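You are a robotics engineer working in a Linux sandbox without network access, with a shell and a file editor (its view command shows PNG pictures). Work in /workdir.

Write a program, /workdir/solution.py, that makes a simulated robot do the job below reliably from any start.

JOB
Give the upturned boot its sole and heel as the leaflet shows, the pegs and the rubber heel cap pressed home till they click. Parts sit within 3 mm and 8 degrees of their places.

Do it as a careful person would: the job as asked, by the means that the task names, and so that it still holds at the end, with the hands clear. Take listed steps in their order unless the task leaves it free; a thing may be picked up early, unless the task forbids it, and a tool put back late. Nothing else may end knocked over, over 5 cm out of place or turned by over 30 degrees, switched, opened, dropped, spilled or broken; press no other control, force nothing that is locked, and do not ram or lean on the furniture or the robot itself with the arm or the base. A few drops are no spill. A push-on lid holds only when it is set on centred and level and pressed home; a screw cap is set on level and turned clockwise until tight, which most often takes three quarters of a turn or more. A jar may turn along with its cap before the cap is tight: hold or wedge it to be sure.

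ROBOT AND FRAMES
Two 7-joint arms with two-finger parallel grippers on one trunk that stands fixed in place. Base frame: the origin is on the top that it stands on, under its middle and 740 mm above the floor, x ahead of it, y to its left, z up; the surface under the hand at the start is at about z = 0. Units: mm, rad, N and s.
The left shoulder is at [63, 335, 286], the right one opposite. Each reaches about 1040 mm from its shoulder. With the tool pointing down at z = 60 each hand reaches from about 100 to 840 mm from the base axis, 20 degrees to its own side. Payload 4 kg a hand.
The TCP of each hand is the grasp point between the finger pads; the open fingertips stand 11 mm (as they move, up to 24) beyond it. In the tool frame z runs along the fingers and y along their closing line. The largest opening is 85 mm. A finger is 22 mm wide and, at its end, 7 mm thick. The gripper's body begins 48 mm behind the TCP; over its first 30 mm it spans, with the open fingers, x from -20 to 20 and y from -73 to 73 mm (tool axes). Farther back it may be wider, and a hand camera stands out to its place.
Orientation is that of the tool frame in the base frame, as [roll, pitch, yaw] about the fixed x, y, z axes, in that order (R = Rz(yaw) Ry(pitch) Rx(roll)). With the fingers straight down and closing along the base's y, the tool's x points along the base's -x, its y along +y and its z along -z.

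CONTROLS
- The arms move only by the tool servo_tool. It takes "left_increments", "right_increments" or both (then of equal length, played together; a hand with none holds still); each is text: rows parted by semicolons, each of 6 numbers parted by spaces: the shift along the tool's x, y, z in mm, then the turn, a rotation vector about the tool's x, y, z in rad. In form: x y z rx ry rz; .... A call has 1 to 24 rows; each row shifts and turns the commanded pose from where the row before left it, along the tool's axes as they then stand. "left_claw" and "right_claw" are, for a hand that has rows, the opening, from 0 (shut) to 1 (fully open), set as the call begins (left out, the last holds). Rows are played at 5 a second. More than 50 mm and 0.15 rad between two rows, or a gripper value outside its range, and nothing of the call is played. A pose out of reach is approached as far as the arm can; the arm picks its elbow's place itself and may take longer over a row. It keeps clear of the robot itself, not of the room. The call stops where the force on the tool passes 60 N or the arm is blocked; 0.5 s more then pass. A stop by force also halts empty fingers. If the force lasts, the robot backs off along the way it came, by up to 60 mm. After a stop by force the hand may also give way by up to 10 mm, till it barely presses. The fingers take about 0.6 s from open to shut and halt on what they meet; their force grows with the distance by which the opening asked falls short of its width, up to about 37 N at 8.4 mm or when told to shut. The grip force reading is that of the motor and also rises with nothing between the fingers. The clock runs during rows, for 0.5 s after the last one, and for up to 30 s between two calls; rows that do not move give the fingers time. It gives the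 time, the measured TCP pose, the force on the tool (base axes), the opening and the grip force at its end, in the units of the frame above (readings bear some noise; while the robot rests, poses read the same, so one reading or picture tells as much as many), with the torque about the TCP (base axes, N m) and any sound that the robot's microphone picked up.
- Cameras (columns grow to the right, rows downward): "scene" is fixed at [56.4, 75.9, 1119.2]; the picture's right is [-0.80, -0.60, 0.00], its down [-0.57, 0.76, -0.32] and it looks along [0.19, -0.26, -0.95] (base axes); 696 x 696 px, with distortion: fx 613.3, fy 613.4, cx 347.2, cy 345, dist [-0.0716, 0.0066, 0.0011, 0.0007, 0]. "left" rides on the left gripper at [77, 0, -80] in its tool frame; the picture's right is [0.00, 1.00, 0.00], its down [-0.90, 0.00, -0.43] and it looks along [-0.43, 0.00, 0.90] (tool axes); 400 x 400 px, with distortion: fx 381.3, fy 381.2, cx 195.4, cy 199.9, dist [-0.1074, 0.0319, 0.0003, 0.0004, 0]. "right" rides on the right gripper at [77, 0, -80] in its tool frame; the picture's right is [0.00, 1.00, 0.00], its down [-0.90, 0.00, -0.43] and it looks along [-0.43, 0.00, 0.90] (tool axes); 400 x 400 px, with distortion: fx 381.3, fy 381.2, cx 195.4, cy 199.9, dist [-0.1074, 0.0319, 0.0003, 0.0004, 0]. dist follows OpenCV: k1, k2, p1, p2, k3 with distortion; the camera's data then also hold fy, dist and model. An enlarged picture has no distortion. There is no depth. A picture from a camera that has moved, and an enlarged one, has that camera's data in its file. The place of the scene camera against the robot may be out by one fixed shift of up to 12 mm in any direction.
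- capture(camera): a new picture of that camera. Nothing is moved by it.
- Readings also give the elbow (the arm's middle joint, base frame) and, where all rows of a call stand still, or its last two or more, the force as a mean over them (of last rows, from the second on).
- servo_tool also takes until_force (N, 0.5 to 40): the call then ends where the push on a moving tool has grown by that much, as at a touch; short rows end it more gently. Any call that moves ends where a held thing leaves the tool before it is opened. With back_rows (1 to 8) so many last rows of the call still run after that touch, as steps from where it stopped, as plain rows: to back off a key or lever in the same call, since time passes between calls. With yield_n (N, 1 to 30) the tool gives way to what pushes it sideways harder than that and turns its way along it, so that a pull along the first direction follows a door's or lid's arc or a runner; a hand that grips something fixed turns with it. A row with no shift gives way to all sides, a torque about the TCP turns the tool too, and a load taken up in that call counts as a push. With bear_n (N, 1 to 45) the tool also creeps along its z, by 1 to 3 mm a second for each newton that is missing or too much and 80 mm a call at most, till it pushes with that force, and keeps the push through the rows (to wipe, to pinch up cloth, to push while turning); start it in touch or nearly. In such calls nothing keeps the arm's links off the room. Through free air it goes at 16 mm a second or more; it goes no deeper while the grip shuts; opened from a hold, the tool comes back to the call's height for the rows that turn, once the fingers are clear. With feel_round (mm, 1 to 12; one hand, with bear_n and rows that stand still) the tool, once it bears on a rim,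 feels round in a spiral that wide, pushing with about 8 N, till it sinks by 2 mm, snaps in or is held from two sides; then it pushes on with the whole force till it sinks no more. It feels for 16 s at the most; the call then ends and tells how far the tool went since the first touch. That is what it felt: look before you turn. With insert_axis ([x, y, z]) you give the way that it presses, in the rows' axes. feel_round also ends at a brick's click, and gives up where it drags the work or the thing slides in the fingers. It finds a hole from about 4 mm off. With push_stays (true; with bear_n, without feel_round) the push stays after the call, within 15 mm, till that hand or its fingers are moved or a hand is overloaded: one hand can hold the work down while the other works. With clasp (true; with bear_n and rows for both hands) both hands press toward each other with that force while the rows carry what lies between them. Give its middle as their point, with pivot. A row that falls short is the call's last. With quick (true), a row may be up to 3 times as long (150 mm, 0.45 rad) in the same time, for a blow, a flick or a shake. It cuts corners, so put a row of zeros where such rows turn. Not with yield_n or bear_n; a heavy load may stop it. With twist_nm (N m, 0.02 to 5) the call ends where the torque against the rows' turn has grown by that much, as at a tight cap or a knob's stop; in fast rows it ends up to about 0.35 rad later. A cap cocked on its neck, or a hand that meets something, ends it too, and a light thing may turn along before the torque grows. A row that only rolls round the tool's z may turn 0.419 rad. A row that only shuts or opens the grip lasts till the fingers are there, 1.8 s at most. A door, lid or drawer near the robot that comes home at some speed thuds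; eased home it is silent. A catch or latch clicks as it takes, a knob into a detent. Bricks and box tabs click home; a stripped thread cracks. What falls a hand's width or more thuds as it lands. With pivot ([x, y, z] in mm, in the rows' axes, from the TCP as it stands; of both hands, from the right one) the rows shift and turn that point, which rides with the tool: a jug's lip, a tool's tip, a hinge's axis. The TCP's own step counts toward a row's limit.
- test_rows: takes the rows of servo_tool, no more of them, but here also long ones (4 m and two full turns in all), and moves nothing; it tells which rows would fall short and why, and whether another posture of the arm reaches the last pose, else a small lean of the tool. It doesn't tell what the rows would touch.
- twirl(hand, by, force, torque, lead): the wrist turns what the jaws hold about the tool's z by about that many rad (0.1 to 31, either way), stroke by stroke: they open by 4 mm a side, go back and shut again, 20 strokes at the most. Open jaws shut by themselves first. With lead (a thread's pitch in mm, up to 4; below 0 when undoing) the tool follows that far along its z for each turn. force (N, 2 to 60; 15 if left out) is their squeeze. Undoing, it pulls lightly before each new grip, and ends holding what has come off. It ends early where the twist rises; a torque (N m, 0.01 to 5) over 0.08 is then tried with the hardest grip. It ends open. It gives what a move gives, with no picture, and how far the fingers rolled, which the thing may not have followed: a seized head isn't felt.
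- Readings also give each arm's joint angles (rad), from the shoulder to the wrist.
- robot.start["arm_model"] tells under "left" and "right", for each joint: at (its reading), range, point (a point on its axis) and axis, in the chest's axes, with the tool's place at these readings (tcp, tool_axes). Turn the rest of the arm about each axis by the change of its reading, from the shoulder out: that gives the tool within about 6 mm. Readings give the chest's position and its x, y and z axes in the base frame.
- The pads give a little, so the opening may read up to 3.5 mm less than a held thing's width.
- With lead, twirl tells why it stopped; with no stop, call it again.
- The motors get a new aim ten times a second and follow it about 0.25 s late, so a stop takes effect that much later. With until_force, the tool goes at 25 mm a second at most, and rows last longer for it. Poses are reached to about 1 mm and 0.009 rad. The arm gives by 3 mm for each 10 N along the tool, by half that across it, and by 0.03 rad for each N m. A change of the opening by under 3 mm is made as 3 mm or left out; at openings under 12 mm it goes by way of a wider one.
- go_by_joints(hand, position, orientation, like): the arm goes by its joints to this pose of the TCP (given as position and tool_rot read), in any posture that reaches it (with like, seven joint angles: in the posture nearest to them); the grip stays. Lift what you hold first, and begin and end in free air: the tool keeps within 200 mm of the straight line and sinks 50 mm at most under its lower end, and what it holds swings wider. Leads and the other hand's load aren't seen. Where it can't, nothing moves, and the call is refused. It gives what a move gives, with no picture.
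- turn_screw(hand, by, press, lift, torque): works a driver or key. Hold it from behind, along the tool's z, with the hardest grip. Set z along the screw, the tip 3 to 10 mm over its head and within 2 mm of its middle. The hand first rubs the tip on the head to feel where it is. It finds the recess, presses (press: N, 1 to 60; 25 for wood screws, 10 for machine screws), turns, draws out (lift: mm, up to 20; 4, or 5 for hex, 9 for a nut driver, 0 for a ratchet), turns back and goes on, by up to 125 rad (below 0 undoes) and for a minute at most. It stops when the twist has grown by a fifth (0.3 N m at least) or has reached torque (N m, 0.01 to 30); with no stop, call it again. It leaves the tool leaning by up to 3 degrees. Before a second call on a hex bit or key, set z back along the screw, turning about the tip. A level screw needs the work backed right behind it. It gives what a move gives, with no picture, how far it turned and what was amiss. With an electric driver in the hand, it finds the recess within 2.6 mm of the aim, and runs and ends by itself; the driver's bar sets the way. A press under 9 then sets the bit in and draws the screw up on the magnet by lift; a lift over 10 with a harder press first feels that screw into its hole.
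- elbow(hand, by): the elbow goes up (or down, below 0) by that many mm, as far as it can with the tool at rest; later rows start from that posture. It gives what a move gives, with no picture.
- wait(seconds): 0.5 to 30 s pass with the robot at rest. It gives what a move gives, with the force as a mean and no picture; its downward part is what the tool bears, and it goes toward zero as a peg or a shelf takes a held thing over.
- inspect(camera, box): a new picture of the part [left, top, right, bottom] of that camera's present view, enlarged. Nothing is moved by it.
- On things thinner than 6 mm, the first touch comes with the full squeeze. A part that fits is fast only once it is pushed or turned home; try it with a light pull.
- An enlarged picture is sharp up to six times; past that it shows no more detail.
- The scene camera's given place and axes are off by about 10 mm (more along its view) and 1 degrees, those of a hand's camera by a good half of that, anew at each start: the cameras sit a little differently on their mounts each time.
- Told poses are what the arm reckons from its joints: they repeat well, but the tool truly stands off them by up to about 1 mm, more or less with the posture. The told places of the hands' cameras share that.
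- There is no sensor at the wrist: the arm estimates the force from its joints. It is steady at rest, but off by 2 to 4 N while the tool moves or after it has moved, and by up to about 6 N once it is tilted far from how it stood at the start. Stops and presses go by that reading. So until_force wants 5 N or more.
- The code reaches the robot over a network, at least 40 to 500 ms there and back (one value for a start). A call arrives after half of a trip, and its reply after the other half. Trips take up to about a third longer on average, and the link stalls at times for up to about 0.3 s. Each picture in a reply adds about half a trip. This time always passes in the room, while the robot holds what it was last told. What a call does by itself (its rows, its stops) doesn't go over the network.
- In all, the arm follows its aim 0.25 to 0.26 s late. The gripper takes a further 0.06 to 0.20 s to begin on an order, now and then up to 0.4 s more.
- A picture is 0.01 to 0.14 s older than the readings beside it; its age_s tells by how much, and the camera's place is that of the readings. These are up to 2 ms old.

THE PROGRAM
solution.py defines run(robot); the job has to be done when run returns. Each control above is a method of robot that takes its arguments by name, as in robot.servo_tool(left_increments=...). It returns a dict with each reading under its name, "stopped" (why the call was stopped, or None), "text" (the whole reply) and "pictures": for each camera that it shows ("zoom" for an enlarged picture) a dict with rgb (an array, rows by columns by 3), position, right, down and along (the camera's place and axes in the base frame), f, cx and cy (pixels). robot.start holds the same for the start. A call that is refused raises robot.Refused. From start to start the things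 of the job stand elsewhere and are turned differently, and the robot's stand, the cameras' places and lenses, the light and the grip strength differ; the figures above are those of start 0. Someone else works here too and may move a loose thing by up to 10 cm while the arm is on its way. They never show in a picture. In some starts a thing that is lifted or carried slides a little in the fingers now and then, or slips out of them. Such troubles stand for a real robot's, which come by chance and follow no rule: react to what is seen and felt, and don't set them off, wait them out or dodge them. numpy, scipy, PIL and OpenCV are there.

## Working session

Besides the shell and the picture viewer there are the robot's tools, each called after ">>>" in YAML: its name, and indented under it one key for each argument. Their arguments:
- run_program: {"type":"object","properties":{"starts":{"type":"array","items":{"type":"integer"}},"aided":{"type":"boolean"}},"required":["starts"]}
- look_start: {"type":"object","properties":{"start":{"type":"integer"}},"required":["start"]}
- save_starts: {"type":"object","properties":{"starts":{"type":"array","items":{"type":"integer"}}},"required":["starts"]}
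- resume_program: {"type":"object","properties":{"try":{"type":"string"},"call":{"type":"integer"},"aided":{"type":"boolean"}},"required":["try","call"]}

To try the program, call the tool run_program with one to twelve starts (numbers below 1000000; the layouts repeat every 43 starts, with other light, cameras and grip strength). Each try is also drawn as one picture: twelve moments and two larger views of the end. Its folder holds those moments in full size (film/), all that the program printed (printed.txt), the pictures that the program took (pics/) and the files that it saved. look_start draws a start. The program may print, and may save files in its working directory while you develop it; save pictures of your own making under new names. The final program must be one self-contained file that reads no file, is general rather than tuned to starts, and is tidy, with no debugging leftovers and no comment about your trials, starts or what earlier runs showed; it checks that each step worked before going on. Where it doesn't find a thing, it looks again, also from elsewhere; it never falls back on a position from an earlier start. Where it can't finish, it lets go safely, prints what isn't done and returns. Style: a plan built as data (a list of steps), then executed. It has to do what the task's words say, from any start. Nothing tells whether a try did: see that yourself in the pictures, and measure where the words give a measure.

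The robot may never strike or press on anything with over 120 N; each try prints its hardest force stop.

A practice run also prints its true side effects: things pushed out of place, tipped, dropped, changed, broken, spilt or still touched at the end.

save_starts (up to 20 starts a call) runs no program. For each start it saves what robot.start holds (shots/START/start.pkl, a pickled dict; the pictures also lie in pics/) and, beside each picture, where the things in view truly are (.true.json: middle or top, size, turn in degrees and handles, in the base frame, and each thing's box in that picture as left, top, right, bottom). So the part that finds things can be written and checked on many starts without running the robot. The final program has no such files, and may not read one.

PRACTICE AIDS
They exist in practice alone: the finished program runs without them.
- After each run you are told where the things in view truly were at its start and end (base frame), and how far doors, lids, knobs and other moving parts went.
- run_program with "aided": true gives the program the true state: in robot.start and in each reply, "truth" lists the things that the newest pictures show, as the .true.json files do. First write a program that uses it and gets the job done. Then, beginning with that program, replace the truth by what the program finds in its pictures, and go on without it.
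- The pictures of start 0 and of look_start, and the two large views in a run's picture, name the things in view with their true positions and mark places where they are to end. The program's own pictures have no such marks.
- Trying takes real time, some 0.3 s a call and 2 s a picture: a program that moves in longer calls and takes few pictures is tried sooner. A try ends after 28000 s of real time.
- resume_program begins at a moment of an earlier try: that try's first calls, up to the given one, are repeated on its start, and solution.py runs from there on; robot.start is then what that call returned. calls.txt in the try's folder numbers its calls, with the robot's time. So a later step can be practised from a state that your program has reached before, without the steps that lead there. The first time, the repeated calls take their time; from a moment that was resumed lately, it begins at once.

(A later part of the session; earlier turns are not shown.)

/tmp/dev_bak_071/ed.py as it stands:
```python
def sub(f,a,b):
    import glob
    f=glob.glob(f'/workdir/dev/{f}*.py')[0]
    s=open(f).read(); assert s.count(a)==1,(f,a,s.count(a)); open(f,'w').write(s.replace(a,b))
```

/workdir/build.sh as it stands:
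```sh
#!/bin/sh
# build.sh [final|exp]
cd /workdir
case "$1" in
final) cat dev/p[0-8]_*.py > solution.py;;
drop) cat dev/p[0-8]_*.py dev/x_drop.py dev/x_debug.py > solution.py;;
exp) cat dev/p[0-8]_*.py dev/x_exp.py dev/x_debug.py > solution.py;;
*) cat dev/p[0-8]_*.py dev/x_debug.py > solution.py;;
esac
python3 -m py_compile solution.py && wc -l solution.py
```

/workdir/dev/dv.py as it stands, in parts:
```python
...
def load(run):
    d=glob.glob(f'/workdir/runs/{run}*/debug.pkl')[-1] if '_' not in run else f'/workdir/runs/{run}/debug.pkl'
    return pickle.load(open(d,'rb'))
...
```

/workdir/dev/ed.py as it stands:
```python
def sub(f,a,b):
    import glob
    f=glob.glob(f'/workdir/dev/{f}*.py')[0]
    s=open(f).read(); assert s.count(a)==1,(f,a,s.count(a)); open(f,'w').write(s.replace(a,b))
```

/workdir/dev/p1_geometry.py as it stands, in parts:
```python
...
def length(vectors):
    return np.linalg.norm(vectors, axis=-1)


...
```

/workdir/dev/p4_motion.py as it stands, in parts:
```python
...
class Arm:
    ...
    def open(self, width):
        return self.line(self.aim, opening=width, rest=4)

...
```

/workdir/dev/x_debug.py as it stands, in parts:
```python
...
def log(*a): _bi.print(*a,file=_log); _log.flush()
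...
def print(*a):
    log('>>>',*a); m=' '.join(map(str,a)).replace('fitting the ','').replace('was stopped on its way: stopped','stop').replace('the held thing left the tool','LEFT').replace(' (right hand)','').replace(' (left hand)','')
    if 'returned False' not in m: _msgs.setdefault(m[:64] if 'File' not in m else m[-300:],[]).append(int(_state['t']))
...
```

```bash
cd /workdir; cat dev/p5_*.py
```

```text
# --------------------------------------------------------------------------------------------------------- workbench

SURVEY = [("left", move(400, 130, 470) @ downward(0, 10 * DEGREE)),
          ("right", move(310, -280, 470) @ downward(0, 20 * DEGREE)),
          ("left", move(330, 230, 470) @ downward(-90 * DEGREE, 12 * DEGREE)),
          ("right", move(330, -120, 470) @ downward(0, 10 * DEGREE)),
          ("left", move(250, 100, 470) @ downward(40 * DEGREE, 20 * DEGREE)),
          ("right", move(300, -60, 470) @ downward(60 * DEGREE, 25 * DEGREE))]
# Yaw against the arm's own direction, pitch and distance of the views by which a camera is trued on the boot: three of
# the far ones first, then the near ones, which are like those at work.
FAR_VIEWS = [(0, 25, 300), (0, -5, 220), (-75, 45, 240), (0, 50, 240), (75, 25, 220), (-40, 30, 240), (40, 0, 240)]
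NEAR_VIEWS = [(-140, 0, 150), (-90, 25, 160), (-45, 0, 145), (0, 30, 160), (45, 0, 145), (90, 25, 160), (140, 0, 150)]
PARKED = [(180, 310, -8), (270, 330, 0), (400, 400, 10), (380, 660, 40)]     # reach, height and pitch of an idle hand
TABLE_GRID = np.array(list(product(np.arange(-240.0, 640, 80), np.arange(-680.0, 700, 80), [10.0])))
VIEW_DOUBT = doubt(0.3, 0.3, 0.3, 0.002, 0.002, 0.002)      # between two poses of an arm


class Bench:
    """The two arms and what they know of the table."""

    def __init__(self, robot):
        self.robot = robot
        self.left, self.right = Arm(robot, "left"), Arm(robot, "right")
        self.arms = {"left": self.left, "right": self.right}
        self.room = Room([self.left.linkage.shoulder, self.right.linkage.shoulder])
        for arm, other in ((self.left, self.right), (self.right, self.left)):
            arm.room, arm.other = self.room, other
        self.boots = {}         # the boot's pose as each arm measures it
        self.overviews = []
        self.unseen = TABLE_GRID
        self.searched = []      # where the part that is being looked for is not
        self.active = self.right

    def take_in(self, picture):
        """Learns the boot's place and the room's bounds from a wide picture, and keeps it for finding parts."""
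        picture.lens.learn_hue(picture)
        self.overviews.append(picture)
        if self.room.boot is None:
            for hint in spot(BOOT, picture, SEAT_HEIGHT + 5, count=1):
                found = fit(BOOT, [picture], hint.pose, doubt(10, 10, 10, 0.01, 0.01, 0.1), 6)
                if hint.score > 0.55 and found.support > 0.7:
                    self.room.boot = found.pose
        self.room.note(picture)
        clear, inside = picture.sample(cv2.erode(picture.clear, np.ones((25, 25)), borderValue=0), TABLE_GRID[:, None])
        rays = np.linspace(TABLE_GRID, picture.camera[:3, 3], 16)[1:]
        unhidden = self.room.body_distance(rays.reshape(-1, 3)).reshape(15, -1).min(0) > 0
        seen = TABLE_GRID[(clear[:, 0] > 0.9) & inside[:, 0] & unhidden]
        self.unseen = self.unseen[length(self.unseen[:, None] - seen).min(1, initial=99) > 1]
        return picture

    def explore(self, near):
        """Looks at the nearest stretch of table that has not been seen lately. Tells whether there was one."""
        places = self.unseen[self.room.distance(self.unseen) > -25]
        if len(places):
            nearest = places[np.argmin(length(places - near))]
            self.unseen = self.unseen[length(self.unseen - nearest) > 90]
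            arm = self.view(places[length(places - nearest) < 170].mean(0), 380, 40) or self.view(nearest, 300, 30)
            if arm:
                self.take_in(arm.look())
        return len(places) > 0

    def survey(self):
        """Looks over the table from high up. Tells whether the boot and the leaflet were found."""
        for arm in self.arms.values():
            arm.lens.learn_hue(arm.first_view)
        for index, (name, tool) in enumerate(SURVEY):
            arm = self.arms[name]
            if index < 3 or self.room.leaflet is None:
                if not arm.reach(tool):
                    self.make_way(arm, tool[:3, 3])
                    arm.travel(tool)
                self.take_in(arm.look())
        for arm in self.arms.values():
            self.room.note(arm.first_view)
        return self.room.leaflet is not None

    def redraw(self):
        """Maps the room anew from the wide pictures, which tell places better once the cameras are trued."""
        self.room.table = self.room.paper_edge = np.empty((0, 2))
        for picture in self.overviews + [self.left.first_view, self.right.first_view]:
            self.room.note(picture)

    def make_way(self, arm, *places):
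        """Parks the other arm well away from the places where an arm is going to work."""
        self.active, idle = arm, arm.other

        def distance(angles):
            balls = idle.balls(angles, idle.width)
            rods = [(place * [1, 1, 0], place * [1, 1, 0] + 700 * UP) for place in places]
            rods += [(top, arm.linkage.shoulder + 400 * UP) for _, top in rods]
            return min(np.min(rod_distance(balls[:, :3], *rod) - balls[:, 3]) for rod in rods)

        choices = [(min(distance(idle.angles), 260), None)]
        for yaw, (reach, height, pitch) in product(np.arange(-120, 121, 15), PARKED):
            bearing = move(*idle.linkage.shoulder[:2], height, yaw=yaw * DEGREE)
            tool = bearing @ move(reach) @ downward(0, pitch * DEGREE)
            angles = idle.posture(tool, 25) if choices[0][0] < 240 else None
            if angles is not None:
                choices.append((min(distance(angles), 260) - 12 * np.abs(angles - idle.angles).max() - 10, tool))
        for _, tool in sorted(choices, key=lambda choice: -choice[0]):
            if tool is None or idle.reach(tool):
                return

    def view(self, point, distance, margin=12):
        """Brings a camera to look at a point. Gives its arm, or None."""
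        def effort(arm):
            return abs(length(point[:2] - arm.linkage.shoulder[:2]) - 350) + 120 * (arm is not self.active)

        for arm in sorted(self.arms.values(), key=effort):
            self.make_way(arm, point)
            if arm.view(point, distance, margin=margin):
                return arm
        return None

    def true_camera(self, arm):
        """Measures the boot from several sides, which tells both its pose and how the camera sits on the hand."""
        boot, sightings = self.room.boot, []
        self.make_way(arm, boot[:3, 3], apply(boot, 2 * BOOT.middle))
        outward = np.arctan2(*(boot[:2, 3] - arm.linkage.shoulder[:2])[::-1])
        for view in FAR_VIEWS + NEAR_VIEWS:
            near, (yaw, pitch, distance) = view in NEAR_VIEWS, view
            middle = apply(boot, (40, 0, 0) if near else BOOT.middle)
            tool = arm.viewpoint(middle, distance, outward + yaw * DEGREE, pitch * DEGREE)
            if near != (len(sightings) >= 3) or arm.posture(tool) is None or not arm.reach(tool):
                continue
            picture = arm.look()
            hints = [] if near else spot(BOOT, picture, middle[2], middle, 30, count=1)
            guess, spread = hints[0].pose if hints else boot, 3 if near else 10
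            found = fit(BOOT, [picture], guess, doubt(spread, spread, spread, 0.03, 0.03, 0.05), 4 if near else 6)
            if found.support > 0.75:
                sightings.append((picture.told, inverse(picture.camera) @ found.pose, found.doubt + VIEW_DOUBT))
                boot, arm.lens.error = reconcile(sightings, boot)
                self.room.boot = boot
        self.boots[arm.name] = boot
        return len(sightings) >= 5


def reconcile(sightings, boot):
    """The pose of the level boot and the error of the camera's mount that agree best with sightings of the boot."""
    about = move(*BOOT.middle)

    def unpack(values):
        return move(*values[:3], yaw=values[3]), nudge(values[4:])

    def misfits(values):
        frame, error = unpack(values)
        parts = [np.linalg.solve(np.linalg.cholesky(spread), gap(told @ error @ seen @ about, frame @ about))
                 for told, seen, spread in sightings]
        return np.concatenate(parts + [values[4:] / np.repeat([6, 0.01], 3), [(values[2] - SEAT_HEIGHT) / 0.7]])

    start = np.r_[boot[:3, 3], heading(boot), np.zeros(6)]
    return unpack(least_squares(misfits, start, x_scale=[1, 1, 1, 0.01] + [1] * 3 + [0.01] * 3).x)
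```

```bash
cd /workdir; sed -n 1,135p dev/p3_vision.py; grep -n "def note" -A48 dev/p4_*.py; cat runs/127_start240/printed.txt | tail -20
```

```text
# ------------------------------------------------------------------------------------------------------------ vision

# A measured pose, its covariance (shift and turn about the shape's middle), the share of the shape's edges that were
# found, and how far they lie off in the last picture.
Fit = namedtuple("Fit", "pose doubt support misfit")
Hint = namedtuple("Hint", "score pose")


def fingertip(width):
    """How far the fingertips stand beyond the TCP at an opening."""
    return np.sqrt(57.15 ** 2 - (width / 2 - 5.3) ** 2) - 32.5


def camera_pose(data):
    axes = np.c_[data["right"], data["down"], data["along"]]
    return pose(Rotation.from_matrix(axes).as_matrix(), data["position"])


def shades(rgb):
    """log(red / green), log(blue / green) and log(green) of colours."""
    logs = np.log(np.maximum(rgb, 0) + 4)
    return np.stack([logs[..., 0] - logs[..., 1], logs[..., 2] - logs[..., 1], logs[..., 1]], axis=-1)


class Lens:
    """What is learned about one camera: the error of its mount and the hue in which it shows the table."""

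    def __init__(self):
        self.error = np.eye(4)
        self.hues = np.empty((0, 2))
        self.table_hue = np.array([-0.2, -0.1])

    def learn_hue(self, picture):
        hues = picture.shades[::6, ::6, :2].reshape(-1, 2)
        self.hues = np.vstack([self.hues, hues[(hues.max(1) < 0.07) & (hues.sum(1) < -0.13)]])
        if len(self.hues) > 400:
            greenness = -self.hues.sum(1)
            self.table_hue = np.median(self.hues[greenness >= np.percentile(greenness, 70)], axis=0)
            for _ in range(4):
                self.table_hue = self.hues[length(self.hues - self.table_hue) < 0.06].mean(0)


class Picture:
    """One picture with its camera's geometry.

    tool and width place the fingers, balls stand for an arm in the view, and bodies tells how far points are from
    what else may block it.
    """

    def __init__(self, data, lens, tool, width, balls=np.empty((0, 4)), bodies=None):
        self.lens, self.tool, self.width = lens, tool, width
        self.told = camera_pose(data)
        self.focal = np.array([data["f"], data.get("fy", data["f"])])
        self.centre = np.array([data["cx"], data["cy"]]) - 0.5
        self.distortion = np.array(data.get("dist", np.zeros(5)))
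        self.rgb = cv2.GaussianBlur(np.float32(data["rgb"]), (0, 0), 0.6)
        self.shades = shades(cv2.GaussianBlur(self.rgb, (0, 0), 0.8))
        grid = np.stack(np.meshgrid(*[np.linspace(0, len(self.rgb) - 1, 80)] * 2), axis=-1)
        rays, offsets = self.rays(grid), balls[:, :3] - self.camera[:3, 3]
        hidden = self.behind_fingers(self.camera[:3, 3] + 300 * rays)
        hidden |= np.any(rays @ offsets.T > np.sqrt(np.maximum(length(offsets) ** 2 - balls[:, 3] ** 2, 0)), axis=1)
        depth = np.full(len(rays), 0.0 if bodies else 1e4)
        for _ in range(30 if bodies else 0):
            depth += np.clip(bodies(self.camera[:3, 3] + depth[:, None] * rays) + 3, 0, 200)
        self.clear, self.depth = (cv2.resize(np.float32(image).reshape(80, 80), self.rgb.shape[1::-1])
                                  for image in (~hidden, depth))

    @property
    def camera(self):
        return self.told @ self.lens.error

    def project(self, points):
        """Pixels of points; those far off the view come out as -1."""
        local = apply(inverse(self.camera), points)
        depth = np.maximum(local[..., 2], 1e-3)
        x, y = local[..., 0] / depth, local[..., 1] / depth
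        (k1, k2, p1, p2, _), r = self.distortion, x * x + y * y
        gain = 1 + k1 * r + k2 * r * r
        flat = np.stack([x * gain + 2 * p1 * x * y + p2 * (r + 2 * x * x),
                         y * gain + 2 * p2 * x * y + p1 * (r + 2 * y * y)], axis=-1)
        return np.where((r < 1.2)[..., None], flat * self.focal + self.centre, -1).astype(np.float32)

    def behind_fingers(self, points):
        hidden = np.zeros(points.shape[:-1], bool)
        eye = apply(inverse(self.tool), self.camera[:3, 3])
        rays = apply(inverse(self.tool), points) - eye + 1e-6
        half, tip = self.width / 2, fingertip(self.width)
        for side, (deep, low) in product((1, -1), ((9, tip + 0.7), (16, tip - 5), (30, tip - 32))):
            sides = (np.array([[-12, side * (half - 0.3), -60], [12, side * (half + deep), low]]) - eye) / rays[:, None]
            enter, leave = sides.min(1).max(1), sides.max(1).min(1)
            hidden |= (enter < leave) & (enter < 1)
        return hidden

    def behind_bodies(self, points):
        """Which points of a grid lie low down and behind the boot or the robot's stand."""
        return (self.sample(self.depth, points)[0] < length(points - self.camera[:3, 3]) - 30) & (points[..., 2] < 100)

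    def sample(self, image, points):
        """The values of an image of this picture at a grid of points, and which of the points are in the frame."""
        pixels = self.project(points)
        inside = np.all((pixels >= 0) & (pixels <= np.array(image.shape[1::-1]) - 1), axis=-1)
        values = cv2.remap(image, pixels.reshape(len(points), -1, 2), None, cv2.INTER_LINEAR)
        return values.reshape(points.shape[:-1] + image.shape[2:]), inside

    def table(self):
        """Which pixels show the table."""
        return (length(self.shades[..., :2] - self.lens.table_hue) < 0.06) & (self.clear > 0.9)

    def likeness(self, colour):
        """How well each pixel matches a colour, from 0 to 1. A shiny one also counts by standing out."""
        misfit = hue_misfit = (length(self.shades[..., :2] - self.lens.table_hue - colour[:2]) / colour.hue_spread) ** 2
        table = self.table()
        if table.mean() > 0.04:
            light = self.shades[..., 2] - np.median(self.shades[..., 2][table])
            misfit = hue_misfit + ((light - colour.light) / colour.light_spread) ** 2
        glare = (self.rgb.min(-1) > 225) & (colour.light > 0.35)
        match = np.maximum(1 / (1 + (misfit / 2) ** 2), 0.8 * glare)
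        if colour.shiny:
            change = self.shades - shades(np.float32(cv2.medianBlur(np.uint8(self.rgb), 61)))
            contrast = (length(change[..., :2]) / 0.05) ** 2 + (np.maximum(change[..., 2], 0) / 0.1) ** 2
            match = (match + np.maximum(1 / (1 + (hue_misfit / 3.3) ** 2), glare) * contrast / (1 + contrast)) / 2
        return np.float32(match * self.clear)

    def rays(self, pixels):
        matrix = np.array([[self.focal[0], 0, self.centre[0]], [0, self.focal[1], self.centre[1]], [0, 0, 1]])
        flat = cv2.undistortPoints(np.float64(pixels).reshape(-1, 1, 2), matrix, self.distortion).reshape(-1, 2)
        return unit(np.c_[flat, np.ones(len(flat))]) @ self.camera[:3, :3].T

    def ground(self, mask, height=0.0):
        """Where the rays of the marked pixels meet a level plane; those that run nearly level are left out."""
        rays, eye = self.rays(np.argwhere(mask)[:, ::-1]) if mask.any() else np.empty((0, 3)), self.camera[:3, 3]
        rays = rays[rays[:, 2] < -0.3]
        return eye + rays * ((height - eye[2]) / rays[:, 2:])
21:    def note(self, picture):
22-        """Takes in where a picture shows bare table, and where white paper borders on it."""
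23-        table = np.uint8(picture.table())
24-        if table.mean() > 0.04:
25-            sparse = np.zeros(table.shape, bool)
26-            sparse[::5, ::5] = True
27-            bare = cv2.erode(table, np.ones((5, 5))) > 0
28-            border = (cv2.dilate(np.uint8(bare), np.ones((15, 15))) > 0) & (picture.likeness(PAPER) > 0.5)
29-            self.table = np.vstack([self.table, picture.ground(bare & sparse)[:, :2]])
30-            self.paper_edge = np.vstack([self.paper_edge, picture.ground(border)[:, :2]])
31-        cells = np.uint8(np.histogram2d(*self.table.T, [np.arange(-900, 901, 10)] * 2)[0] > 0)
32-        cells = cv2.morphologyEx(cells, cv2.MORPH_CLOSE, np.ones((3, 3)))
33-        self.space = 10 * cv2.distanceTransform(cells, cv2.DIST_L2, 3)
34-        if self.boot is not None:
35-            ahead = heading(self.boot) + np.pi / 2
36-            angles = ahead + np.arange(-20, 115, 5) * DEGREE
37-            normals = np.c_[np.cos(angles), np.sin(angles)]
38-            self.leaflet = self.find_leaflet(ahead) or self.leaflet
39-            offsets = np.maximum(np.sort(self.table @ normals.T, axis=0)[-8],
40-                                 (self.shoulders[:, :2] @ normals.T).max(0) + ELBOW_ROOM)
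41-            if self.leaflet is not None:
42-                frame, right, left = self.leaflet
43-                back = apply(frame, (LEAFLET_DEPTH - 20, (right + left) / 2, 0))
44-                offsets = np.maximum(offsets, normals @ back[:2])
45-            self.walls = normals, offsets
46-
47-    def find_leaflet(self, ahead):
48-        """The frame of the leaflet's lower edge, which is the first long white edge behind the boot, and its ends."""
49-        lines = []
50-        for yaw in ahead + np.arange(-25, 26) * DEGREE:
51-            frame = move(*self.boot[:2, 3], yaw=yaw)
52-            depth, side = ((self.paper_edge - frame[:2, 3]) @ frame[:2, :2]).T
53-            cells = np.histogram2d(depth, side, [np.arange(100, 480, 4), np.arange(-700, 500, 10)])[0] > 0
54-            runs = (cells[1:] | cells[:-1]).sum(1)
55-            lines += [(101 + 4 * index, run, frame) for index, run in enumerate(runs) if run >= 13]
56-        if not lines:
57-            return None
58-        nearest = min(line[0] for line in lines)
59-        depth, _, frame = max((line for line in lines if line[0] < nearest + 110), key=lambda line: line[1])
60-        frame = frame @ move(x=depth)
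61-        depth, side = ((self.paper_edge - frame[:2, 3]) @ frame[:2, :2]).T
62-        start, middle, end = np.percentile(side[np.abs(depth - 2) < 6], [3, 50, 97])
63-        depth, side = ((self.table - frame[:2, 3]) @ frame[:2, :2]).T
64-        beside = side[(depth > 25) & (depth < 70)]
65-        right = max(beside[beside < middle].max(initial=-np.inf), min(end - LEAFLET_WIDTH, start) - 10)
66-        left = min(beside[beside > middle].min(initial=np.inf), max(start + LEAFLET_WIDTH, end) + 10)
67-        return frame, min(right, left - LEAFLET_WIDTH), max(left, right + LEAFLET_WIDTH)
68-
69-    def free_space(self, points):
raw
    self.room.note(picture)
    ~~~~~~~~~~~~~~^^^^^^^^^
  File "solution.py", line 564, in note
    offsets = np.maximum(np.sort(self.table @ normals.T, axis=0)[-8],
                         ~~~~~~~~~~~~~~~~~~~~~~~~~~~~~~~~~~~~~~~^^^^
IndexError: index -8 is out of bounds for axis 0 with size 0
 @153
```

```bash
cd /workdir; python3 -c "
from PIL import Image
import glob
fs=['000_left','000_right','003_left','009_right','012_left','014_right','017_left','019_right']
im=Image.new('RGB',(1600,800))
for i,f in enumerate(fs):
    im.paste(Image.open(f'runs/127_start240/pics/{f}.png').convert('RGB'),((i%4)*400,(i//4)*400))
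im.save('pics/a.png')
"
```

```text
(no output)
```

View /workdir/pics/a.png

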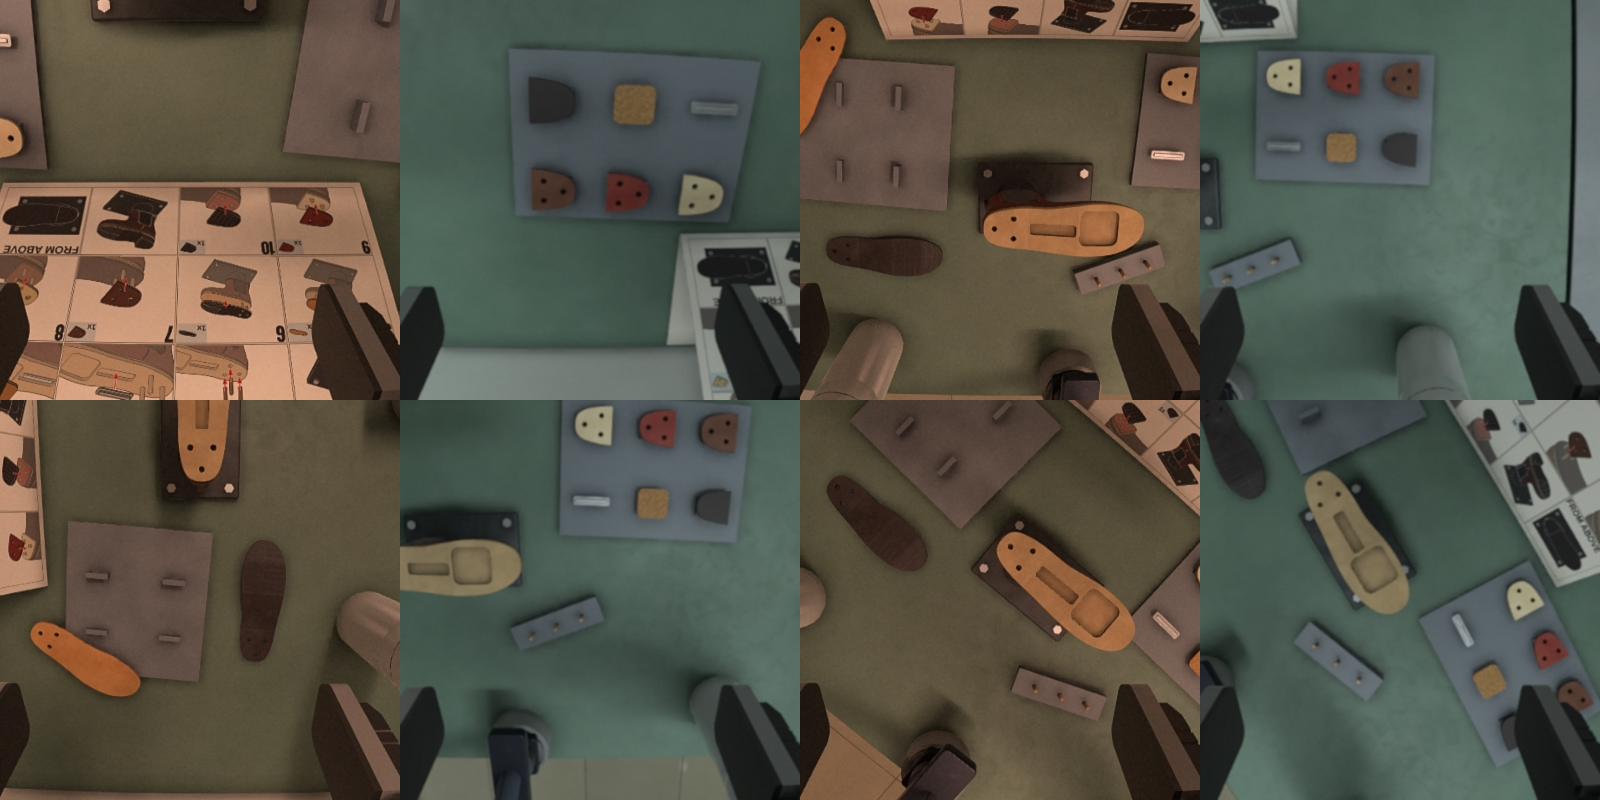

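```bash
cd /workdir; cat > /tmp/hue.py <<'E'
import numpy as np, cv2, glob
from PIL import Image
def shades(rgb):
    logs = np.log(np.maximum(rgb, 0) + 4)
    return np.stack([logs[..., 0] - logs[..., 1], logs[..., 2] - logs[..., 1], logs[..., 1]], axis=-1)
def sh(f):
    rgb=cv2.GaussianBlur(np.float32(Image.open(f).convert('RGB')),(0,0),1.0)
    return shades(rgb)
s=sh('runs/127_start240/pics/000_left.png'); print('table',s[80:150,100:250].reshape(-1,3).mean(0),'tray',s[30:100,310:370].reshape(-1,3).mean(0),'paper',s[200:210,90:110].reshape(-1,3).mean(0))
s=sh('runs/127_start240/pics/003_left.png'); print('table',s[80:140,180:300].reshape(-1,3).mean(0),s[300:380,130:220].reshape(-1,3).mean(0),'tray',s[120:150,20:130].reshape(-1,3).mean(0))
s=sh('runs/127_start240/pics/009_right.png'); print('table',s[200:300,150:300].reshape(-1,3).mean(0),'tray',s[105:120,70:220].reshape(-1,3).mean(0))
E
python3 /tmp/hue.py; cat runs/127_start240/log.txt | head -30; ls runs | wc -l; ls shots | wc -l
```

```text
table [ 0.09248493 -0.2943512   4.511506  ] tray [ 0.21209057 -0.12259601  4.4894285 ] paper [ 0.27463248 -0.23370185  4.7370415 ]
table [ 0.10354569 -0.28754267  4.458209  ] [ 0.09266375 -0.290739    4.4944677 ] tray [ 0.21079575 -0.12483672  4.4589148 ]
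table [-0.20794265 -0.09447687  4.749294  ] tray [-0.10875052  0.05031915  4.5614123 ]
  l reach t10 #1 [400. 130. 470.] err [ 0.4  -0.2  -0.54  0.21  0.03 -0.  ] w85.2/0 F[ 0. -1. -0.]   
   fit0 BOOT p[2] (230.48 -114.55 145.40 | -0.02 0.06 21.84) sup 0.20 moved [ 5.61 -2.11  4.63 -0.02  0.06  3.84]
  r reach t29 #5 [ 310. -280.  470.] err [-0.26 -0.3   0.44  0.09  0.11  0.32] w85.2/0 F[-1. -1. -1.]   
  l reach t36 #7 [330. 230. 470.] err [-0.1  -0.4   0.49  0.04  0.09 -0.32] w85.2/0 F[ 1. -2. -0.]   
   fit1 BOOT p[4] (577.34 386.98 143.02 | 0.02 -0.02 -123.11) sup 0.26 moved [-2.45 -1.39  2.37  0.02 -0.02  2.89]
  r reach t39 #9 [ 330. -120.  470.] err [-0.25 -0.5   0.26 -0.09 -0.03 -0.  ] w85.2/0 F[-2. -3. -0.]   
   fit2 BOOT p[5] (313.20 132.53 147.71 | 0.07 -0.00 -89.37) sup 1.00 moved [-0.57  1.1   7.03  0.07 -0.    0.63]
  l reach t49 #11 [250. 100. 470.] err [-0.28  0.31  0.01  0.01 -0.    0.22] w85.2/0 F[1. 1. 1.]   
  r reach t54 #13 [300. -60. 470.] err [ 0.65 -0.13  0.08 -0.17 -0.08  0.17] w85.2/0 F[-1. -1. -1.]   
  r reach t58 #15 [ 446.3 -433.5  400. ] err [ 0.17  0.86 -0.07  0.13 -0.32 -0.21] w85.2/0 F[ 0. -0.  1.]   
  l reach t63 #16 [336.4  36.2 271.5] err [-0.02  0.36 -0.01  0.08  0.13 -0.12] w85.2/0 F[-0. -1.  0.]   
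   fit3 BOOT p[8] (322.30 131.61 149.50 | -0.71 0.28 -89.86) sup 1.00 moved [ 1.05  8.5   1.38 -0.78  0.28 -0.49]
  l reach t70 #18 [294.6  27.1 269.6] err [-0.33 -0.2  -0.19 -0.11  0.04  0.04] w85.2/0 F[ 1. -0.  2.]   
   fit4 BOOT p[9] (323.89 132.25 138.21 | 0.03 -0.55 -90.93) sup 0.22 moved [-1.45 -1.51 -3.7   0.02 -0.56 -1.11]
  l reach t81 #20 [313.6 101.9 285.7] err [-0.1   0.35  0.45 -0.03 -0.21 -0.31] w85.2/0 F[-0. -4. -1.]   
   fit5 BOOT p[10] (325.55 126.04 144.31 | 0.13 0.27 -89.89) sup 1.00 moved [ 4.88  1.56  1.26  0.14  0.27 -0.07]
  l reach t89 #22 [344.8  54.3 292.9] err [ 0.08 -0.09  0.17 -0.21 -0.11  0.05] w85.2/0 F[ 1. -2.  1.]   
   fit6 BOOT p[11] (317.32 125.88 142.81 | -0.14 -0.05 -89.80) sup 1.00 moved [ 0.23 -0.23  0.11 -0.14 -0.05 -0.05]
  l reach t99 #24 [330.2  78.8 204.2] err [-0.11 -0.05 -0.29  0.02 -0.   -0.04] w85.2/0 F[ 1. -1. -1.]   
   fit7 BOOT p[12] (316.87 125.95 142.60 | 0.04 -0.14 -89.81) sup 1.00 moved [-0.09 -0.73  0.03  0.04 -0.14 -0.03]
  l reach t105 #26 [323.7 100.2 200. ] err [ 0.04  0.26  0.21 -0.09  0.   -0.15] w85.2/0 F[ 1. -3.  1.]   
   fit8 BOOT p[13] (317.46 125.99 142.66 | 0.02 -0.02 -89.67) sup 1.00 moved [-0.08  0.28  0.03  0.02 -0.02 -0.  ]
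  l reach t111 #28 [303.4  91.5 199.9] err [ 0.4  -0.22  0.14  0.03 -0.11 -0.04] w85.2/0 F[-1. -2.  0.]   
   fit9 BOOT p[14] (317.56 126.11 142.63 | 0.07 -0.11 -89.78) sup 0.98 moved [-0.15  0.22  0.11  0.07 -0.11  0.02]
  l reach t118 #31 [288.8  61.4 203.4] err [ 0.02  0.3   0.5   0.02 -0.19 -0.12] w85.2/0 F[0. 0. 2.]   
   fit10 BOOT p[15] (317.46 126.31 142.14 | 0.06 -0.14 -89.88) sup 1.00 moved [-0.31 -0.01 -0.35  0.06 -0.14 -0.02]
  l reach t120 #33 [312.7  72.6 205. ] err [ 0.25  0.5   0.19 -0.09  0.   -0.21] w85.2/0 F[-0. -0. -1.]   
   fit11 BOOT p[16] (317.58 126.17 142.52 | 0.07 -0.07 -89.89) sup 1.00 moved [-0.11  0.11 -0.15  0.07 -0.07 -0.01]
  l reach t129 #35 [163.4 -56.4 400. ] err [ 0.05 -0.38 -0.09  0.14 -0.09 -0.28] w85.2/0 F[ 3. -0. -2.]   
  r reach t136 #36 [342.3  22.6 264.9] err [-0.08  0.03  0.3   0.06 -0.19 -0.07] w85.2/0 F[ 1. -4. -1.]   
338
49
```

```bash
cd /workdir; cat dev/p8_*.py; sed -n 1,80p dev/p2_*.py
```

```text
ATTEMPTS = 16


def persist(name, attempt, *arguments):
    """Repeats an attempt until it tells of success."""
    for _ in range(ATTEMPTS):
        try:
            if attempt(*arguments):
                return
        except Trouble as trouble:
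            print(f"{name}: {trouble}")
        except (ValueError, IndexError, cv2.error) as error:
            print(f"{name}: what was seen made no sense ({error})")
    raise Trouble(f"{name} did not succeed")


def prepare(bench):
    persist("the survey of the table", bench.survey)
    for arm in (bench.left, bench.right):
        try:
            persist(f"truing the {arm.name} camera", bench.true_camera, arm)
        except Trouble:
            del bench.arms[arm.name]
            bench.active = arm.other
    if not bench.arms:
        raise Trouble("neither camera could be trued on the boot")
    bench.redraw()


def execute(bench, plan):
    """Carries out the steps in their order. Gives the fitter that was at work last, and the steps that are not done."""
    for number, step in enumerate(plan):
        fitter = Fitter(bench, step)
        try:
            persist(step.name, step.work, fitter)
        except Trouble:
            return fitter, plan[number:]
        if step.shape is PEG:
            bench.room.pegs.append(step.seat[:2, 3])
    return fitter, []


def run(robot):
    bench, undone = Bench(robot), PLAN
    try:
        prepare(bench)
        fitter, undone = execute(bench, PLAN)
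        fitter.recover()
        if fitter.held is not None:
            fitter.set_down()
        bench.active.line(raised(bench.active.aim, 60), until_force=10)
    except Trouble as trouble:
        print(f"Stopped: {trouble}.")
    print(f"Not done: {', '.join(step.name for step in undone)}." if undone else "The sole and the heel are fitted.")


# ------------------------------------------------------------------------------------------------------------ shapes
# The boot's frame has its origin in the rear peg hole, x toward the toe and z up. Soles, lifts and the cap have theirs
# under their rear hole, the other parts under their middle.

INSOLE = [(-12.4, 0), (-11, -9.2), (-5.4, -16.1), (5, -20.6), (20, -23.7), (40, -25.7), (58, -26.9), (76, -28.5),
          (94, -29.8), (112, -30.1), (130.1, -28.5), (146.4, -24.3), (158.6, -18.2), (167, -10.7), (171, -0.1),
          (170.6, 10.2), (165.5, 19.4), (155.9, 25.4), (141.9, 29.8), (126, 31.5), (110, 31.4), (93.9, 29.5),
          (77.9, 26.9), (66, 25.1), (56, 24.5), (40, 24.6), (20, 23.5), (5, 20.7), (-5.4, 16.1), (-11, 9.2)]
HOLES = [(22, -12), (22, 12), (0, 0)]
BREAST = 36.0           # where the flat front of the heel lies
SEAT_HEIGHT = 142.6     # of the boot's heel seat above the table
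RAMP = np.arctan2(9.42, 54.7)
PEG_LENGTH, PEG_RADIUS, PEG_CHAMFER, PEG_DEPTH = 34.5, 3.0, 1.2, 8.0
PEG_TOP = PEG_LENGTH - PEG_DEPTH

# A colour as log(red / green), log(blue / green) and log(green), each less that of the table, and their tolerances.
Colour = namedtuple("Colour", "red blue light hue_spread light_spread shiny", defaults=(0.06, 0.35, False))


def arch(x):
    """Height of the insole along the boot."""
    return np.interp(x, [39.3, 94, 141, 241], [0, 9.42, 9.42, -4.2])


def resample(loop, spacing):
    """Evenly spaced points along a closed polygon."""
    loop = np.vstack([loop, loop[:1]])
    run = np.r_[0, np.cumsum(length(np.diff(loop, axis=0)))]
    spots = np.linspace(0, run[-1], int(run[-1] / spacing), endpoint=False)
    return np.c_[np.interp(spots, run, loop[:, 0]), np.interp(spots, run, loop[:, 1])]


def sole_outline(margin):
    knots = np.array(INSOLE + INSOLE[:1])
    run = np.r_[0, np.cumsum(length(np.diff(knots, axis=0)))]
    curve, spots = CubicSpline(run, knots, bc_type="periodic"), np.arange(0, run[-1], 0.5)
    return curve(spots) + margin * unit(curve(spots, 1))[:, ::-1] * [1, -1]


def heel_outline(margin):
    outline = sole_outline(margin)
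    return outline[outline[:, 0] <= BREAST + 0.25]


def rounded_box(x, y, size_x, size_y, radius):
    angles = (np.arange(64) + 0.5) * np.pi / 32
    ring = np.c_[np.cos(angles), np.sin(angles)]
    return (x, y) + np.sign(ring) * (size_x / 2 - radius, size_y / 2 - radius) + radius * ring


def peg_holes(radius):
    return [rounded_box(x, y, 2 * radius, 2 * radius, radius) for x, y in HOLES]


class Plate:
    """A flat or arched part, given by the outlines in its upper face (all anticlockwise)."""

    shading = 0.6       # how much the log of the brightness varies over it

    def __init__(self, outline, thickness, colour, holes=(), pockets=(), arched=False, top=None):
        self.outline, self.holes, self.thickness, self.colour = outline, holes, thickness, colour
        self.top = thickness if top is None else top
        self.arched = arched
        self.size = np.ptp(outline[:, 0])
        self.middle = self.on_top((outline.min(0) + outline.max(0))[None] / 2)[0]
        loops = [(outline, 1, 1.2 + self.size / 80)] + [(loop, -1, 1.3) for loop in holes]
        edges = []
        for loop, side, spacing in loops + [(loop, -1, 4.0) for loop in pockets]:
            fine = self.on_top(resample(loop, spacing / 4))
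            tangents = unit(np.roll(fine, -1, axis=0) - np.roll(fine, 1, axis=0))
            edges.append(np.c_[fine, tangents, side * np.cross(tangents, UP), np.full(len(fine), side > 0)][::4])
        edges = np.vstack(edges)
        self.points, self.tangents, self.outward = edges[:, :3], edges[:, 3:6], edges[:, 6:9]
        self.walls = edges[:, 9] * thickness
        self.inner = (self.points - 2.0 * self.outward)[self.walls > 0]

    def on_top(self, places):
        return np.c_[places, self.top + self.arched * arch(places[:, 0])]
```

```bash
cd /workdir; cat > /tmp/hue2.py <<'E'
import numpy as np, cv2, glob, os, re, pickle
from PIL import Image
def shades(rgb):
    logs = np.log(np.maximum(rgb, 0) + 4)
    return np.stack([logs[..., 0] - logs[..., 1], logs[..., 2] - logs[..., 1], logs[..., 1]], axis=-1)
def sh(f):
    rgb=cv2.GaussianBlur(np.float32(Image.open(f).convert('RGB')),(0,0),1.0)
    return shades(rgb)[::6,::6,:2].reshape(-1,2)
data={}
for d in sorted(glob.glob('runs/*_start*')):
    m=re.match(r'runs/(\d+)_start(\d+)$',d)
    if not m or int(m[1])<40: continue
    s=int(m[2])
    for cam in ('left','right'):
        fs=sorted(glob.glob(f'{d}/pics/*_{cam}.png'))
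        fs=[f for f in fs if int(os.path.basename(f).split('_')[0])<=20]
        if len(fs)>=2 and os.path.basename(fs[0]).startswith('000') and (s,cam) not in data:
            data[s,cam]=(fs[:3 if cam=='left' else 2],[sh(f) for f in fs[:3 if cam=='left' else 2]])
pickle.dump(data,open('/tmp/hues.pkl','wb'))
print(len(data))
E
python3 /tmp/hue2.py
cat > /tmp/hue3.py <<'E'
import numpy as np, cv2, pickle
data=pickle.load(open('/tmp/hues.pkl','rb'))
L=lambda v:np.linalg.norm(v,axis=-1)
def old(hs):
    h=np.vstack(hs); h=h[(h.max(1)<0.07)&(h.sum(1)<-0.13)]
    if len(h)<=400: return np.array([-0.2,-0.1])
    g=-h.sum(1); t=np.median(h[g>=np.percentile(g,70)],axis=0)
    for _ in range(4): t=h[L(h-t)<0.06].mean(0)
    return t
def new(hs,k=0.1):
    h=np.vstack(hs)
    edges=np.arange(-0.7,0.5,0.02)
    dens=cv2.GaussianBlur(np.histogram2d(*h.T,[edges]*2)[0],(0,0),1)
    mids=edges[:-1]+0.01
    green=np.minimum(-(mids[:,None]+mids),0.4)
    sc=dens*np.exp(green/k)*(dens>0.1*dens.max())
    i=np.unravel_index(np.argmax(sc),sc.shape)
    t=mids[list(i)]
    far=L(np.stack(np.meshgrid(mids,mids,indexing='ij'),-1)-t)>0.1
    for _ in range(4): t=h[L(h-t)<0.06].mean(0)
    return t,(sc*far).max()/sc.max()
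T=[]
for key,(fs,hs) in data.items():
    o=old(hs); n,r=new(hs); n2,r2=new(hs[:2]); n1,r1=new(hs[:1])
    T.append(n)
    if L(o-n)>0.02 or L(n2-n)>0.03 or r>0.4 or r2>0.4: print(key,o.round(2),n.round(2),round(r,2),n2.round(2),round(r2,2),n1.round(2),fs[0])
T=np.array(T); print(np.percentile(T,[0,1,5,50,95,99,100],axis=0).round(2).T, np.percentile(T.sum(1),[0,1,5,50,95,99,100]).round(2))
E
python3 /tmp/hue3.py
```

```text
324
(240, 'left') [-0.2 -0.1] [ 0.1 -0.3] 0.04 [ 0.1  -0.29] 0.07 [ 0.1 -0.3] runs/127_start240/pics/000_left.png
[[-0.32 -0.3  -0.27 -0.2  -0.14 -0.12  0.1 ]
 [-0.3  -0.19 -0.17 -0.11 -0.04 -0.02 -0.  ]] [-0.38 -0.38 -0.36 -0.31 -0.26 -0.23 -0.2 ]
```

```bash
cd /workdir/dev; cat > /tmp/e1.py <<'E'
from ed import *
sub('p3','''        hues = picture.shades[::6, ::6, :2].reshape(-1, 2)
        self.hues = np.vstack([self.hues, hues[(hues.max(1) < 0.07) & (hues.sum(1) < -0.13)]])
        if len(self.hues) > 400:
            greenness = -self.hues.sum(1)
            self.table_hue = np.median(self.hues[greenness >= np.percentile(greenness, 70)], axis=0)
            for _ in range(4):
                self.table_hue = self.hues[length(self.hues - self.table_hue) < 0.06].mean(0)
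''','''        """The table's is the greenest of the hues that fill much of the wide pictures."""
        self.hues = np.vstack([self.hues, picture.shades[::6, ::6, :2].reshape(-1, 2)])
        bins = np.arange(-0.9, 0.6, 0.02)
        counts = cv2.GaussianBlur(np.histogram2d(*self.hues.T, [bins] * 2)[0], (0, 0), 1)
        common = bins[np.argwhere(counts > 0.1 * counts.max())] + 0.01
        weights = counts[counts > 0.1 * counts.max()] * np.exp(np.minimum(-common.sum(1), 0.4) / 0.1)
        self.table_hue = common[np.argmax(weights)]
        for _ in range(4):
            self.table_hue = self.hues[length(self.hues - self.table_hue) < 0.06].mean(0)
''')
sub('p4','''        if self.boot is not None:
            ahead = heading''','''        if self.boot is not None and len(self.table) > 50:
            ahead = heading''')
sub('p8','''    except Trouble as trouble:
        print(f"Stopped: {trouble}.")''','''    except (Trouble, *NONSENSE) as trouble:
        print(f"Stopped: {trouble}.")''')
sub('p8','''except (ValueError, IndexError, cv2.error) as error:''','''except NONSENSE as error:''')
sub('p8','''ATTEMPTS = 16
''','''ATTEMPTS = 16
NONSENSE = (ValueError, IndexError, cv2.error)      # what the reckoning raises on a picture that shows nothing of use
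''')
E
PYTHONPATH=. python3 /tmp/e1.py; cd ..; cat dev/x_debug.py | head -120; grep -n "Refused" dev/p*.py; ./build.sh
```

```text
# ---- development harness
import warnings as _w; _w.simplefilter('ignore')
import pickle as _pk, time as _time, traceback as _tb, builtins as _bi
np.set_printoptions(linewidth=200, suppress=True, precision=2)
_log=open('log.txt','w'); _state={'t':0,'calls':0}; _sum=[]
def log(*a): _bi.print(*a,file=_log); _log.flush()
_msgs={}
def print(*a):
    log('>>>',*a); m=' '.join(map(str,a)).replace('fitting the ','').replace('was stopped on its way: stopped','stop').replace('the held thing left the tool','LEFT').replace(' (right hand)','').replace(' (left hand)','')
    if 'returned False' not in m: _msgs.setdefault(m[:64] if 'File' not in m else m[-300:],[]).append(int(_state['t']))
def show(T): return '(%.2f %.2f %.2f | %.2f %.2f %.2f)'%(*T[:3,3],*np.degrees(Rotation.from_matrix(T[:3,:3]).as_euler('xyz')))
_NAME={id(v):k for k,v in list(globals().items()) if isinstance(v,(Plate,Peg))}
_pics=[]; _fits=[]; _rooms=[]
_pinit=Picture.__init__
def _init(self,data,lens,tool=None,width=None,*a,**k):
    _pinit(self,data,lens,tool,width,*a,**k); self.n=len(_pics)
    _pics.append(dict(data=data,tool=tool,width=width,error=lens.error.copy(),hue=lens.table_hue.copy()))
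Picture.__init__=_init
_fit=fit
def fit(shape,picture,guess,guess_doubt,*a,**k):
    f=_fit(shape,picture,guess,guess_doubt,*a,**k)
    _fits.append((_NAME.get(id(shape)),[p.n for p in picture],guess,guess_doubt,tuple(f),[p.lens.error.copy() for p in picture],a[0] if a else 4))
    g=gap(guess@move(*shape.middle),f.pose@move(*shape.middle))
    log('   fit%d %s p%s %s sup %.2f moved %s'%(len(_fits)-1,_NAME.get(id(shape)),[p.n for p in picture],show(f.pose),f.support,g*[1,1,1,57.3,57.3,57.3]))
    return f
_call=Arm.call
def _c(self,control,**a):
    try: r=_call(self,control,**a)
    except Refusal as e:
        print('refused'); log('  REFUSED',e,show(self.tool),self.angles,{k:np.round(v,2) for k,v in a.items() if k in ('position','orientation','like')}); raise
    self._last=(control,a,r); _state['t']=r['t']; _state['calls']+=1; return r
Arm.call=_c
def _wrap(name):
    f=getattr(Arm,name)
    def g(self,target,*a,**k):
        try: return f(self,target,*a,**k)
        finally:
            if hasattr(self,'_last'):
                c,aa,r=self._last; e=gap(target,self.tool)
                extra=' '.join(l for l in r['text'].split('\n') if not l.startswith(('left_','right_','left joints','right joints','chest','t:','stopped')))
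                log('  %s %s t%.0f #%d %s err %s w%.1f/%.0f F%s %s %s %s'%(self.name[0],name,r['t'],_state['calls']+len(_pics)-2,target[:3,3].round(1),e*[1,1,1,57.3,57.3,57.3],self.width,r[self.name+'_grip_force'],np.round(r[self.name+'_ft_force']),{a:(round(float(b),1) if np.isscalar(b) else '') for a,b in k.items() if a!='rest'} or '',(r['stopped'] or '')[:150],extra))
    setattr(Arm,name,g)
_wrap('line'); _wrap('reach')
_route=Arm.route
def _ro(self,target):
    t=_time.time(); r=_route(self,target)
    if r is None or len(r)>3 or _time.time()-t>2: log('   route',self.name,r and len(r),'cpu %.1f'%(_time.time()-t))
    if r is None: _pk.dump((dict(vars(self.room)),{a.name:(a.aim,a.angles,a.width,a.load) for a in (self,self.other)},self.name,target),open('noroute%d.pkl'%min(len(_rooms),3),'wb')); _rooms.append(0)
    return r
Arm.route=_ro
def _dumpstate(b,name):
    st=dict(call=_state['calls']+len(_pics)-2+_state.get('offset',0),room=dict(vars(b.room)),boots=b.boots,active=b.active.name,unseen=b.unseen,
        overviews=[(_pics[p.n]['data'],'left' if p.lens is b.left.lens else 'right',p.tool,p.width,p.clear.astype(np.float16)) for p in b.overviews],
        arms={n:dict(aim=a.aim,barred=a.barred,lens=dict(vars(a.lens))) for n,a in b.arms.items()})
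    _states[name]=st; return st['call']
_states={}
_finit=Fitter.__init__
def _fi(self,bench,step):
    log('STEP',step.name,'call',_dumpstate(bench,step.name)); _finit(self,bench,step)
Fitter.__init__=_fi
def _fa(_f):
    def g(self):
        r=_f(self)
        if not r: print(self.step.name+': attempt returned False')
        return r
    return g
PLAN=[s._replace(work=_fa(s.work)) for s in PLAN]
_fin=Fitter.feel_in
def _fe(self,seat):
    p=_fin(self,seat); d=(p-seat)[:2,3]; log('  depth %.1f'%(seat[2,3]+self.step.entry-(self.arm.tool@self.held)[2,3]))
    if length(d)>0: print(self.step.name+': probe %s'%d.round(1))
    return p
Fitter.feel_in=_fe
_cg=Fitter.choose_grip
def _cgw(self):
    t=_time.time(); out=_cg(self); out and log('  grip',out[0].name,show(out[1].tool),'pitch',out[1].pitch,'cost %.1f'%out[1].cost,'side',self.found.side,'cpu %.1f'%(_time.time()-t)); return out
Fitter.choose_grip=_cgw
for _n in ('set_down','press','drag_out','topple'):
    def _w(self,_f=getattr(Fitter,_n),_n=_n):
        print(self.step.name+': '+_n); return _f(self)
    setattr(Fitter,_n,_w)
_se=Fitter.settle
def _sew(self):
    r=_se(self)
    if self.step.rim: print(self.step.name+': settle %s'%r)
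    return r
Fitter.settle=_sew
class _Proxy:
    def __init__(s,robot,start): s._r=robot; s.start=start
    def __getattr__(s,k): return getattr(s._r,k)
def restore(robot,run,name):
    states,start=_pk.load(open(f'/workdir/runs/{run}/states.pkl','rb')); st=states[name]
    b=Bench(_Proxy(robot,start)); vars(b.room).update(st['room']); b.boots=st['boots']; b.active=b.arms[st['active']]; b.unseen=st['unseen']
    for n,a in b.arms.items():
        if n+'_position' in robot.start: a.read(robot.start)
        a.aim=st['arms'][n]['aim']; a.barred=st['arms'][n]['barred']; vars(a.lens).update(st['arms'][n]['lens'])
    for data,n,tool,width,clear in st['overviews']:
        p=Picture(data,b.arms[n].lens,tool,width); p.clear=np.float32(clear); b.overviews.append(p)
    for a in b.arms.values(): a.call('wait',seconds=0.5)
    _state['start']=start
    return b,PLAN[[s.name for s in PLAN].index(name):]
def auto(robot,*runs):
    best=[]
    for run in runs:
        states,start=_pk.load(open(f'/workdir/runs/{run}/states.pkl','rb'))
        for name,st in states.items():
            best.append((sum(length(np.array(robot.start[n+'_position'])-st['arms'][n]['aim'][:3,3]) for n in ('left','right') if n+'_position' in robot.start),run,name))
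    d,run,name=min(best); _bi.print(run,name,round(d,1))
    return restore(robot,run,name)
ATTEMPTS=globals().get("TRIES",12)
def _tr(f):
    def g(*a):
        try: return f(*a)
        except (ValueError,IndexError,cv2.error): print('EXC '+_tb.format_exc()[-500:]); raise
    return g
_persist=persist
def persist(name,attempt,*a): return _persist(name,_tr(attempt),*a)
_run=globals().get('experiment',run)
dev/p4_motion.py:304:        except self.robot.Refused as refusal:
2187 solution.py
```

>>> look_start:
  start: 240

```text
t: 0.0
left_position: [453.4, 77.4, 338.4]
left_tool_rot: [-3.14, 0.0, 3.141]
left_ft_force: [0.0, 0.0, 0.0]
left_moment: [0.0, 0.0, 0.0]
left_width: 85.2
left_grip_force: 0.1
left_joint angles: [0.367, 0.396, -0.318, 1.281, 0.12, 1.482, 2.47]
left_elbow: [211.9, 278.1, 675.1]
right_position: [382.4, -256.0, 334.5]
right_tool_rot: [3.142, 0.003, -3.14]
right_ft_force: [0.0, 0.0, 0.0]
right_moment: [0.0, 0.0, 0.0]
right_width: 85.2
right_grip_force: 0.0
right_joint angles: [2.215, -0.649, 1.251, 1.744, 0.614, 1.618, 2.142]
right_elbow: [216.9, -524.1, 625.0]
chest position: [-0.1, 0.0, 285.7]
chest axes: [[1.0, -0.0002, 0.0], [0.0002, 1.0, 0.0], [0.0, 0.0, 1.0]]
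pictures: runs/128_start240/pics/000_scene.png, runs/128_start240/pics/000_right.png, runs/128_start240/pics/000_left.png
```

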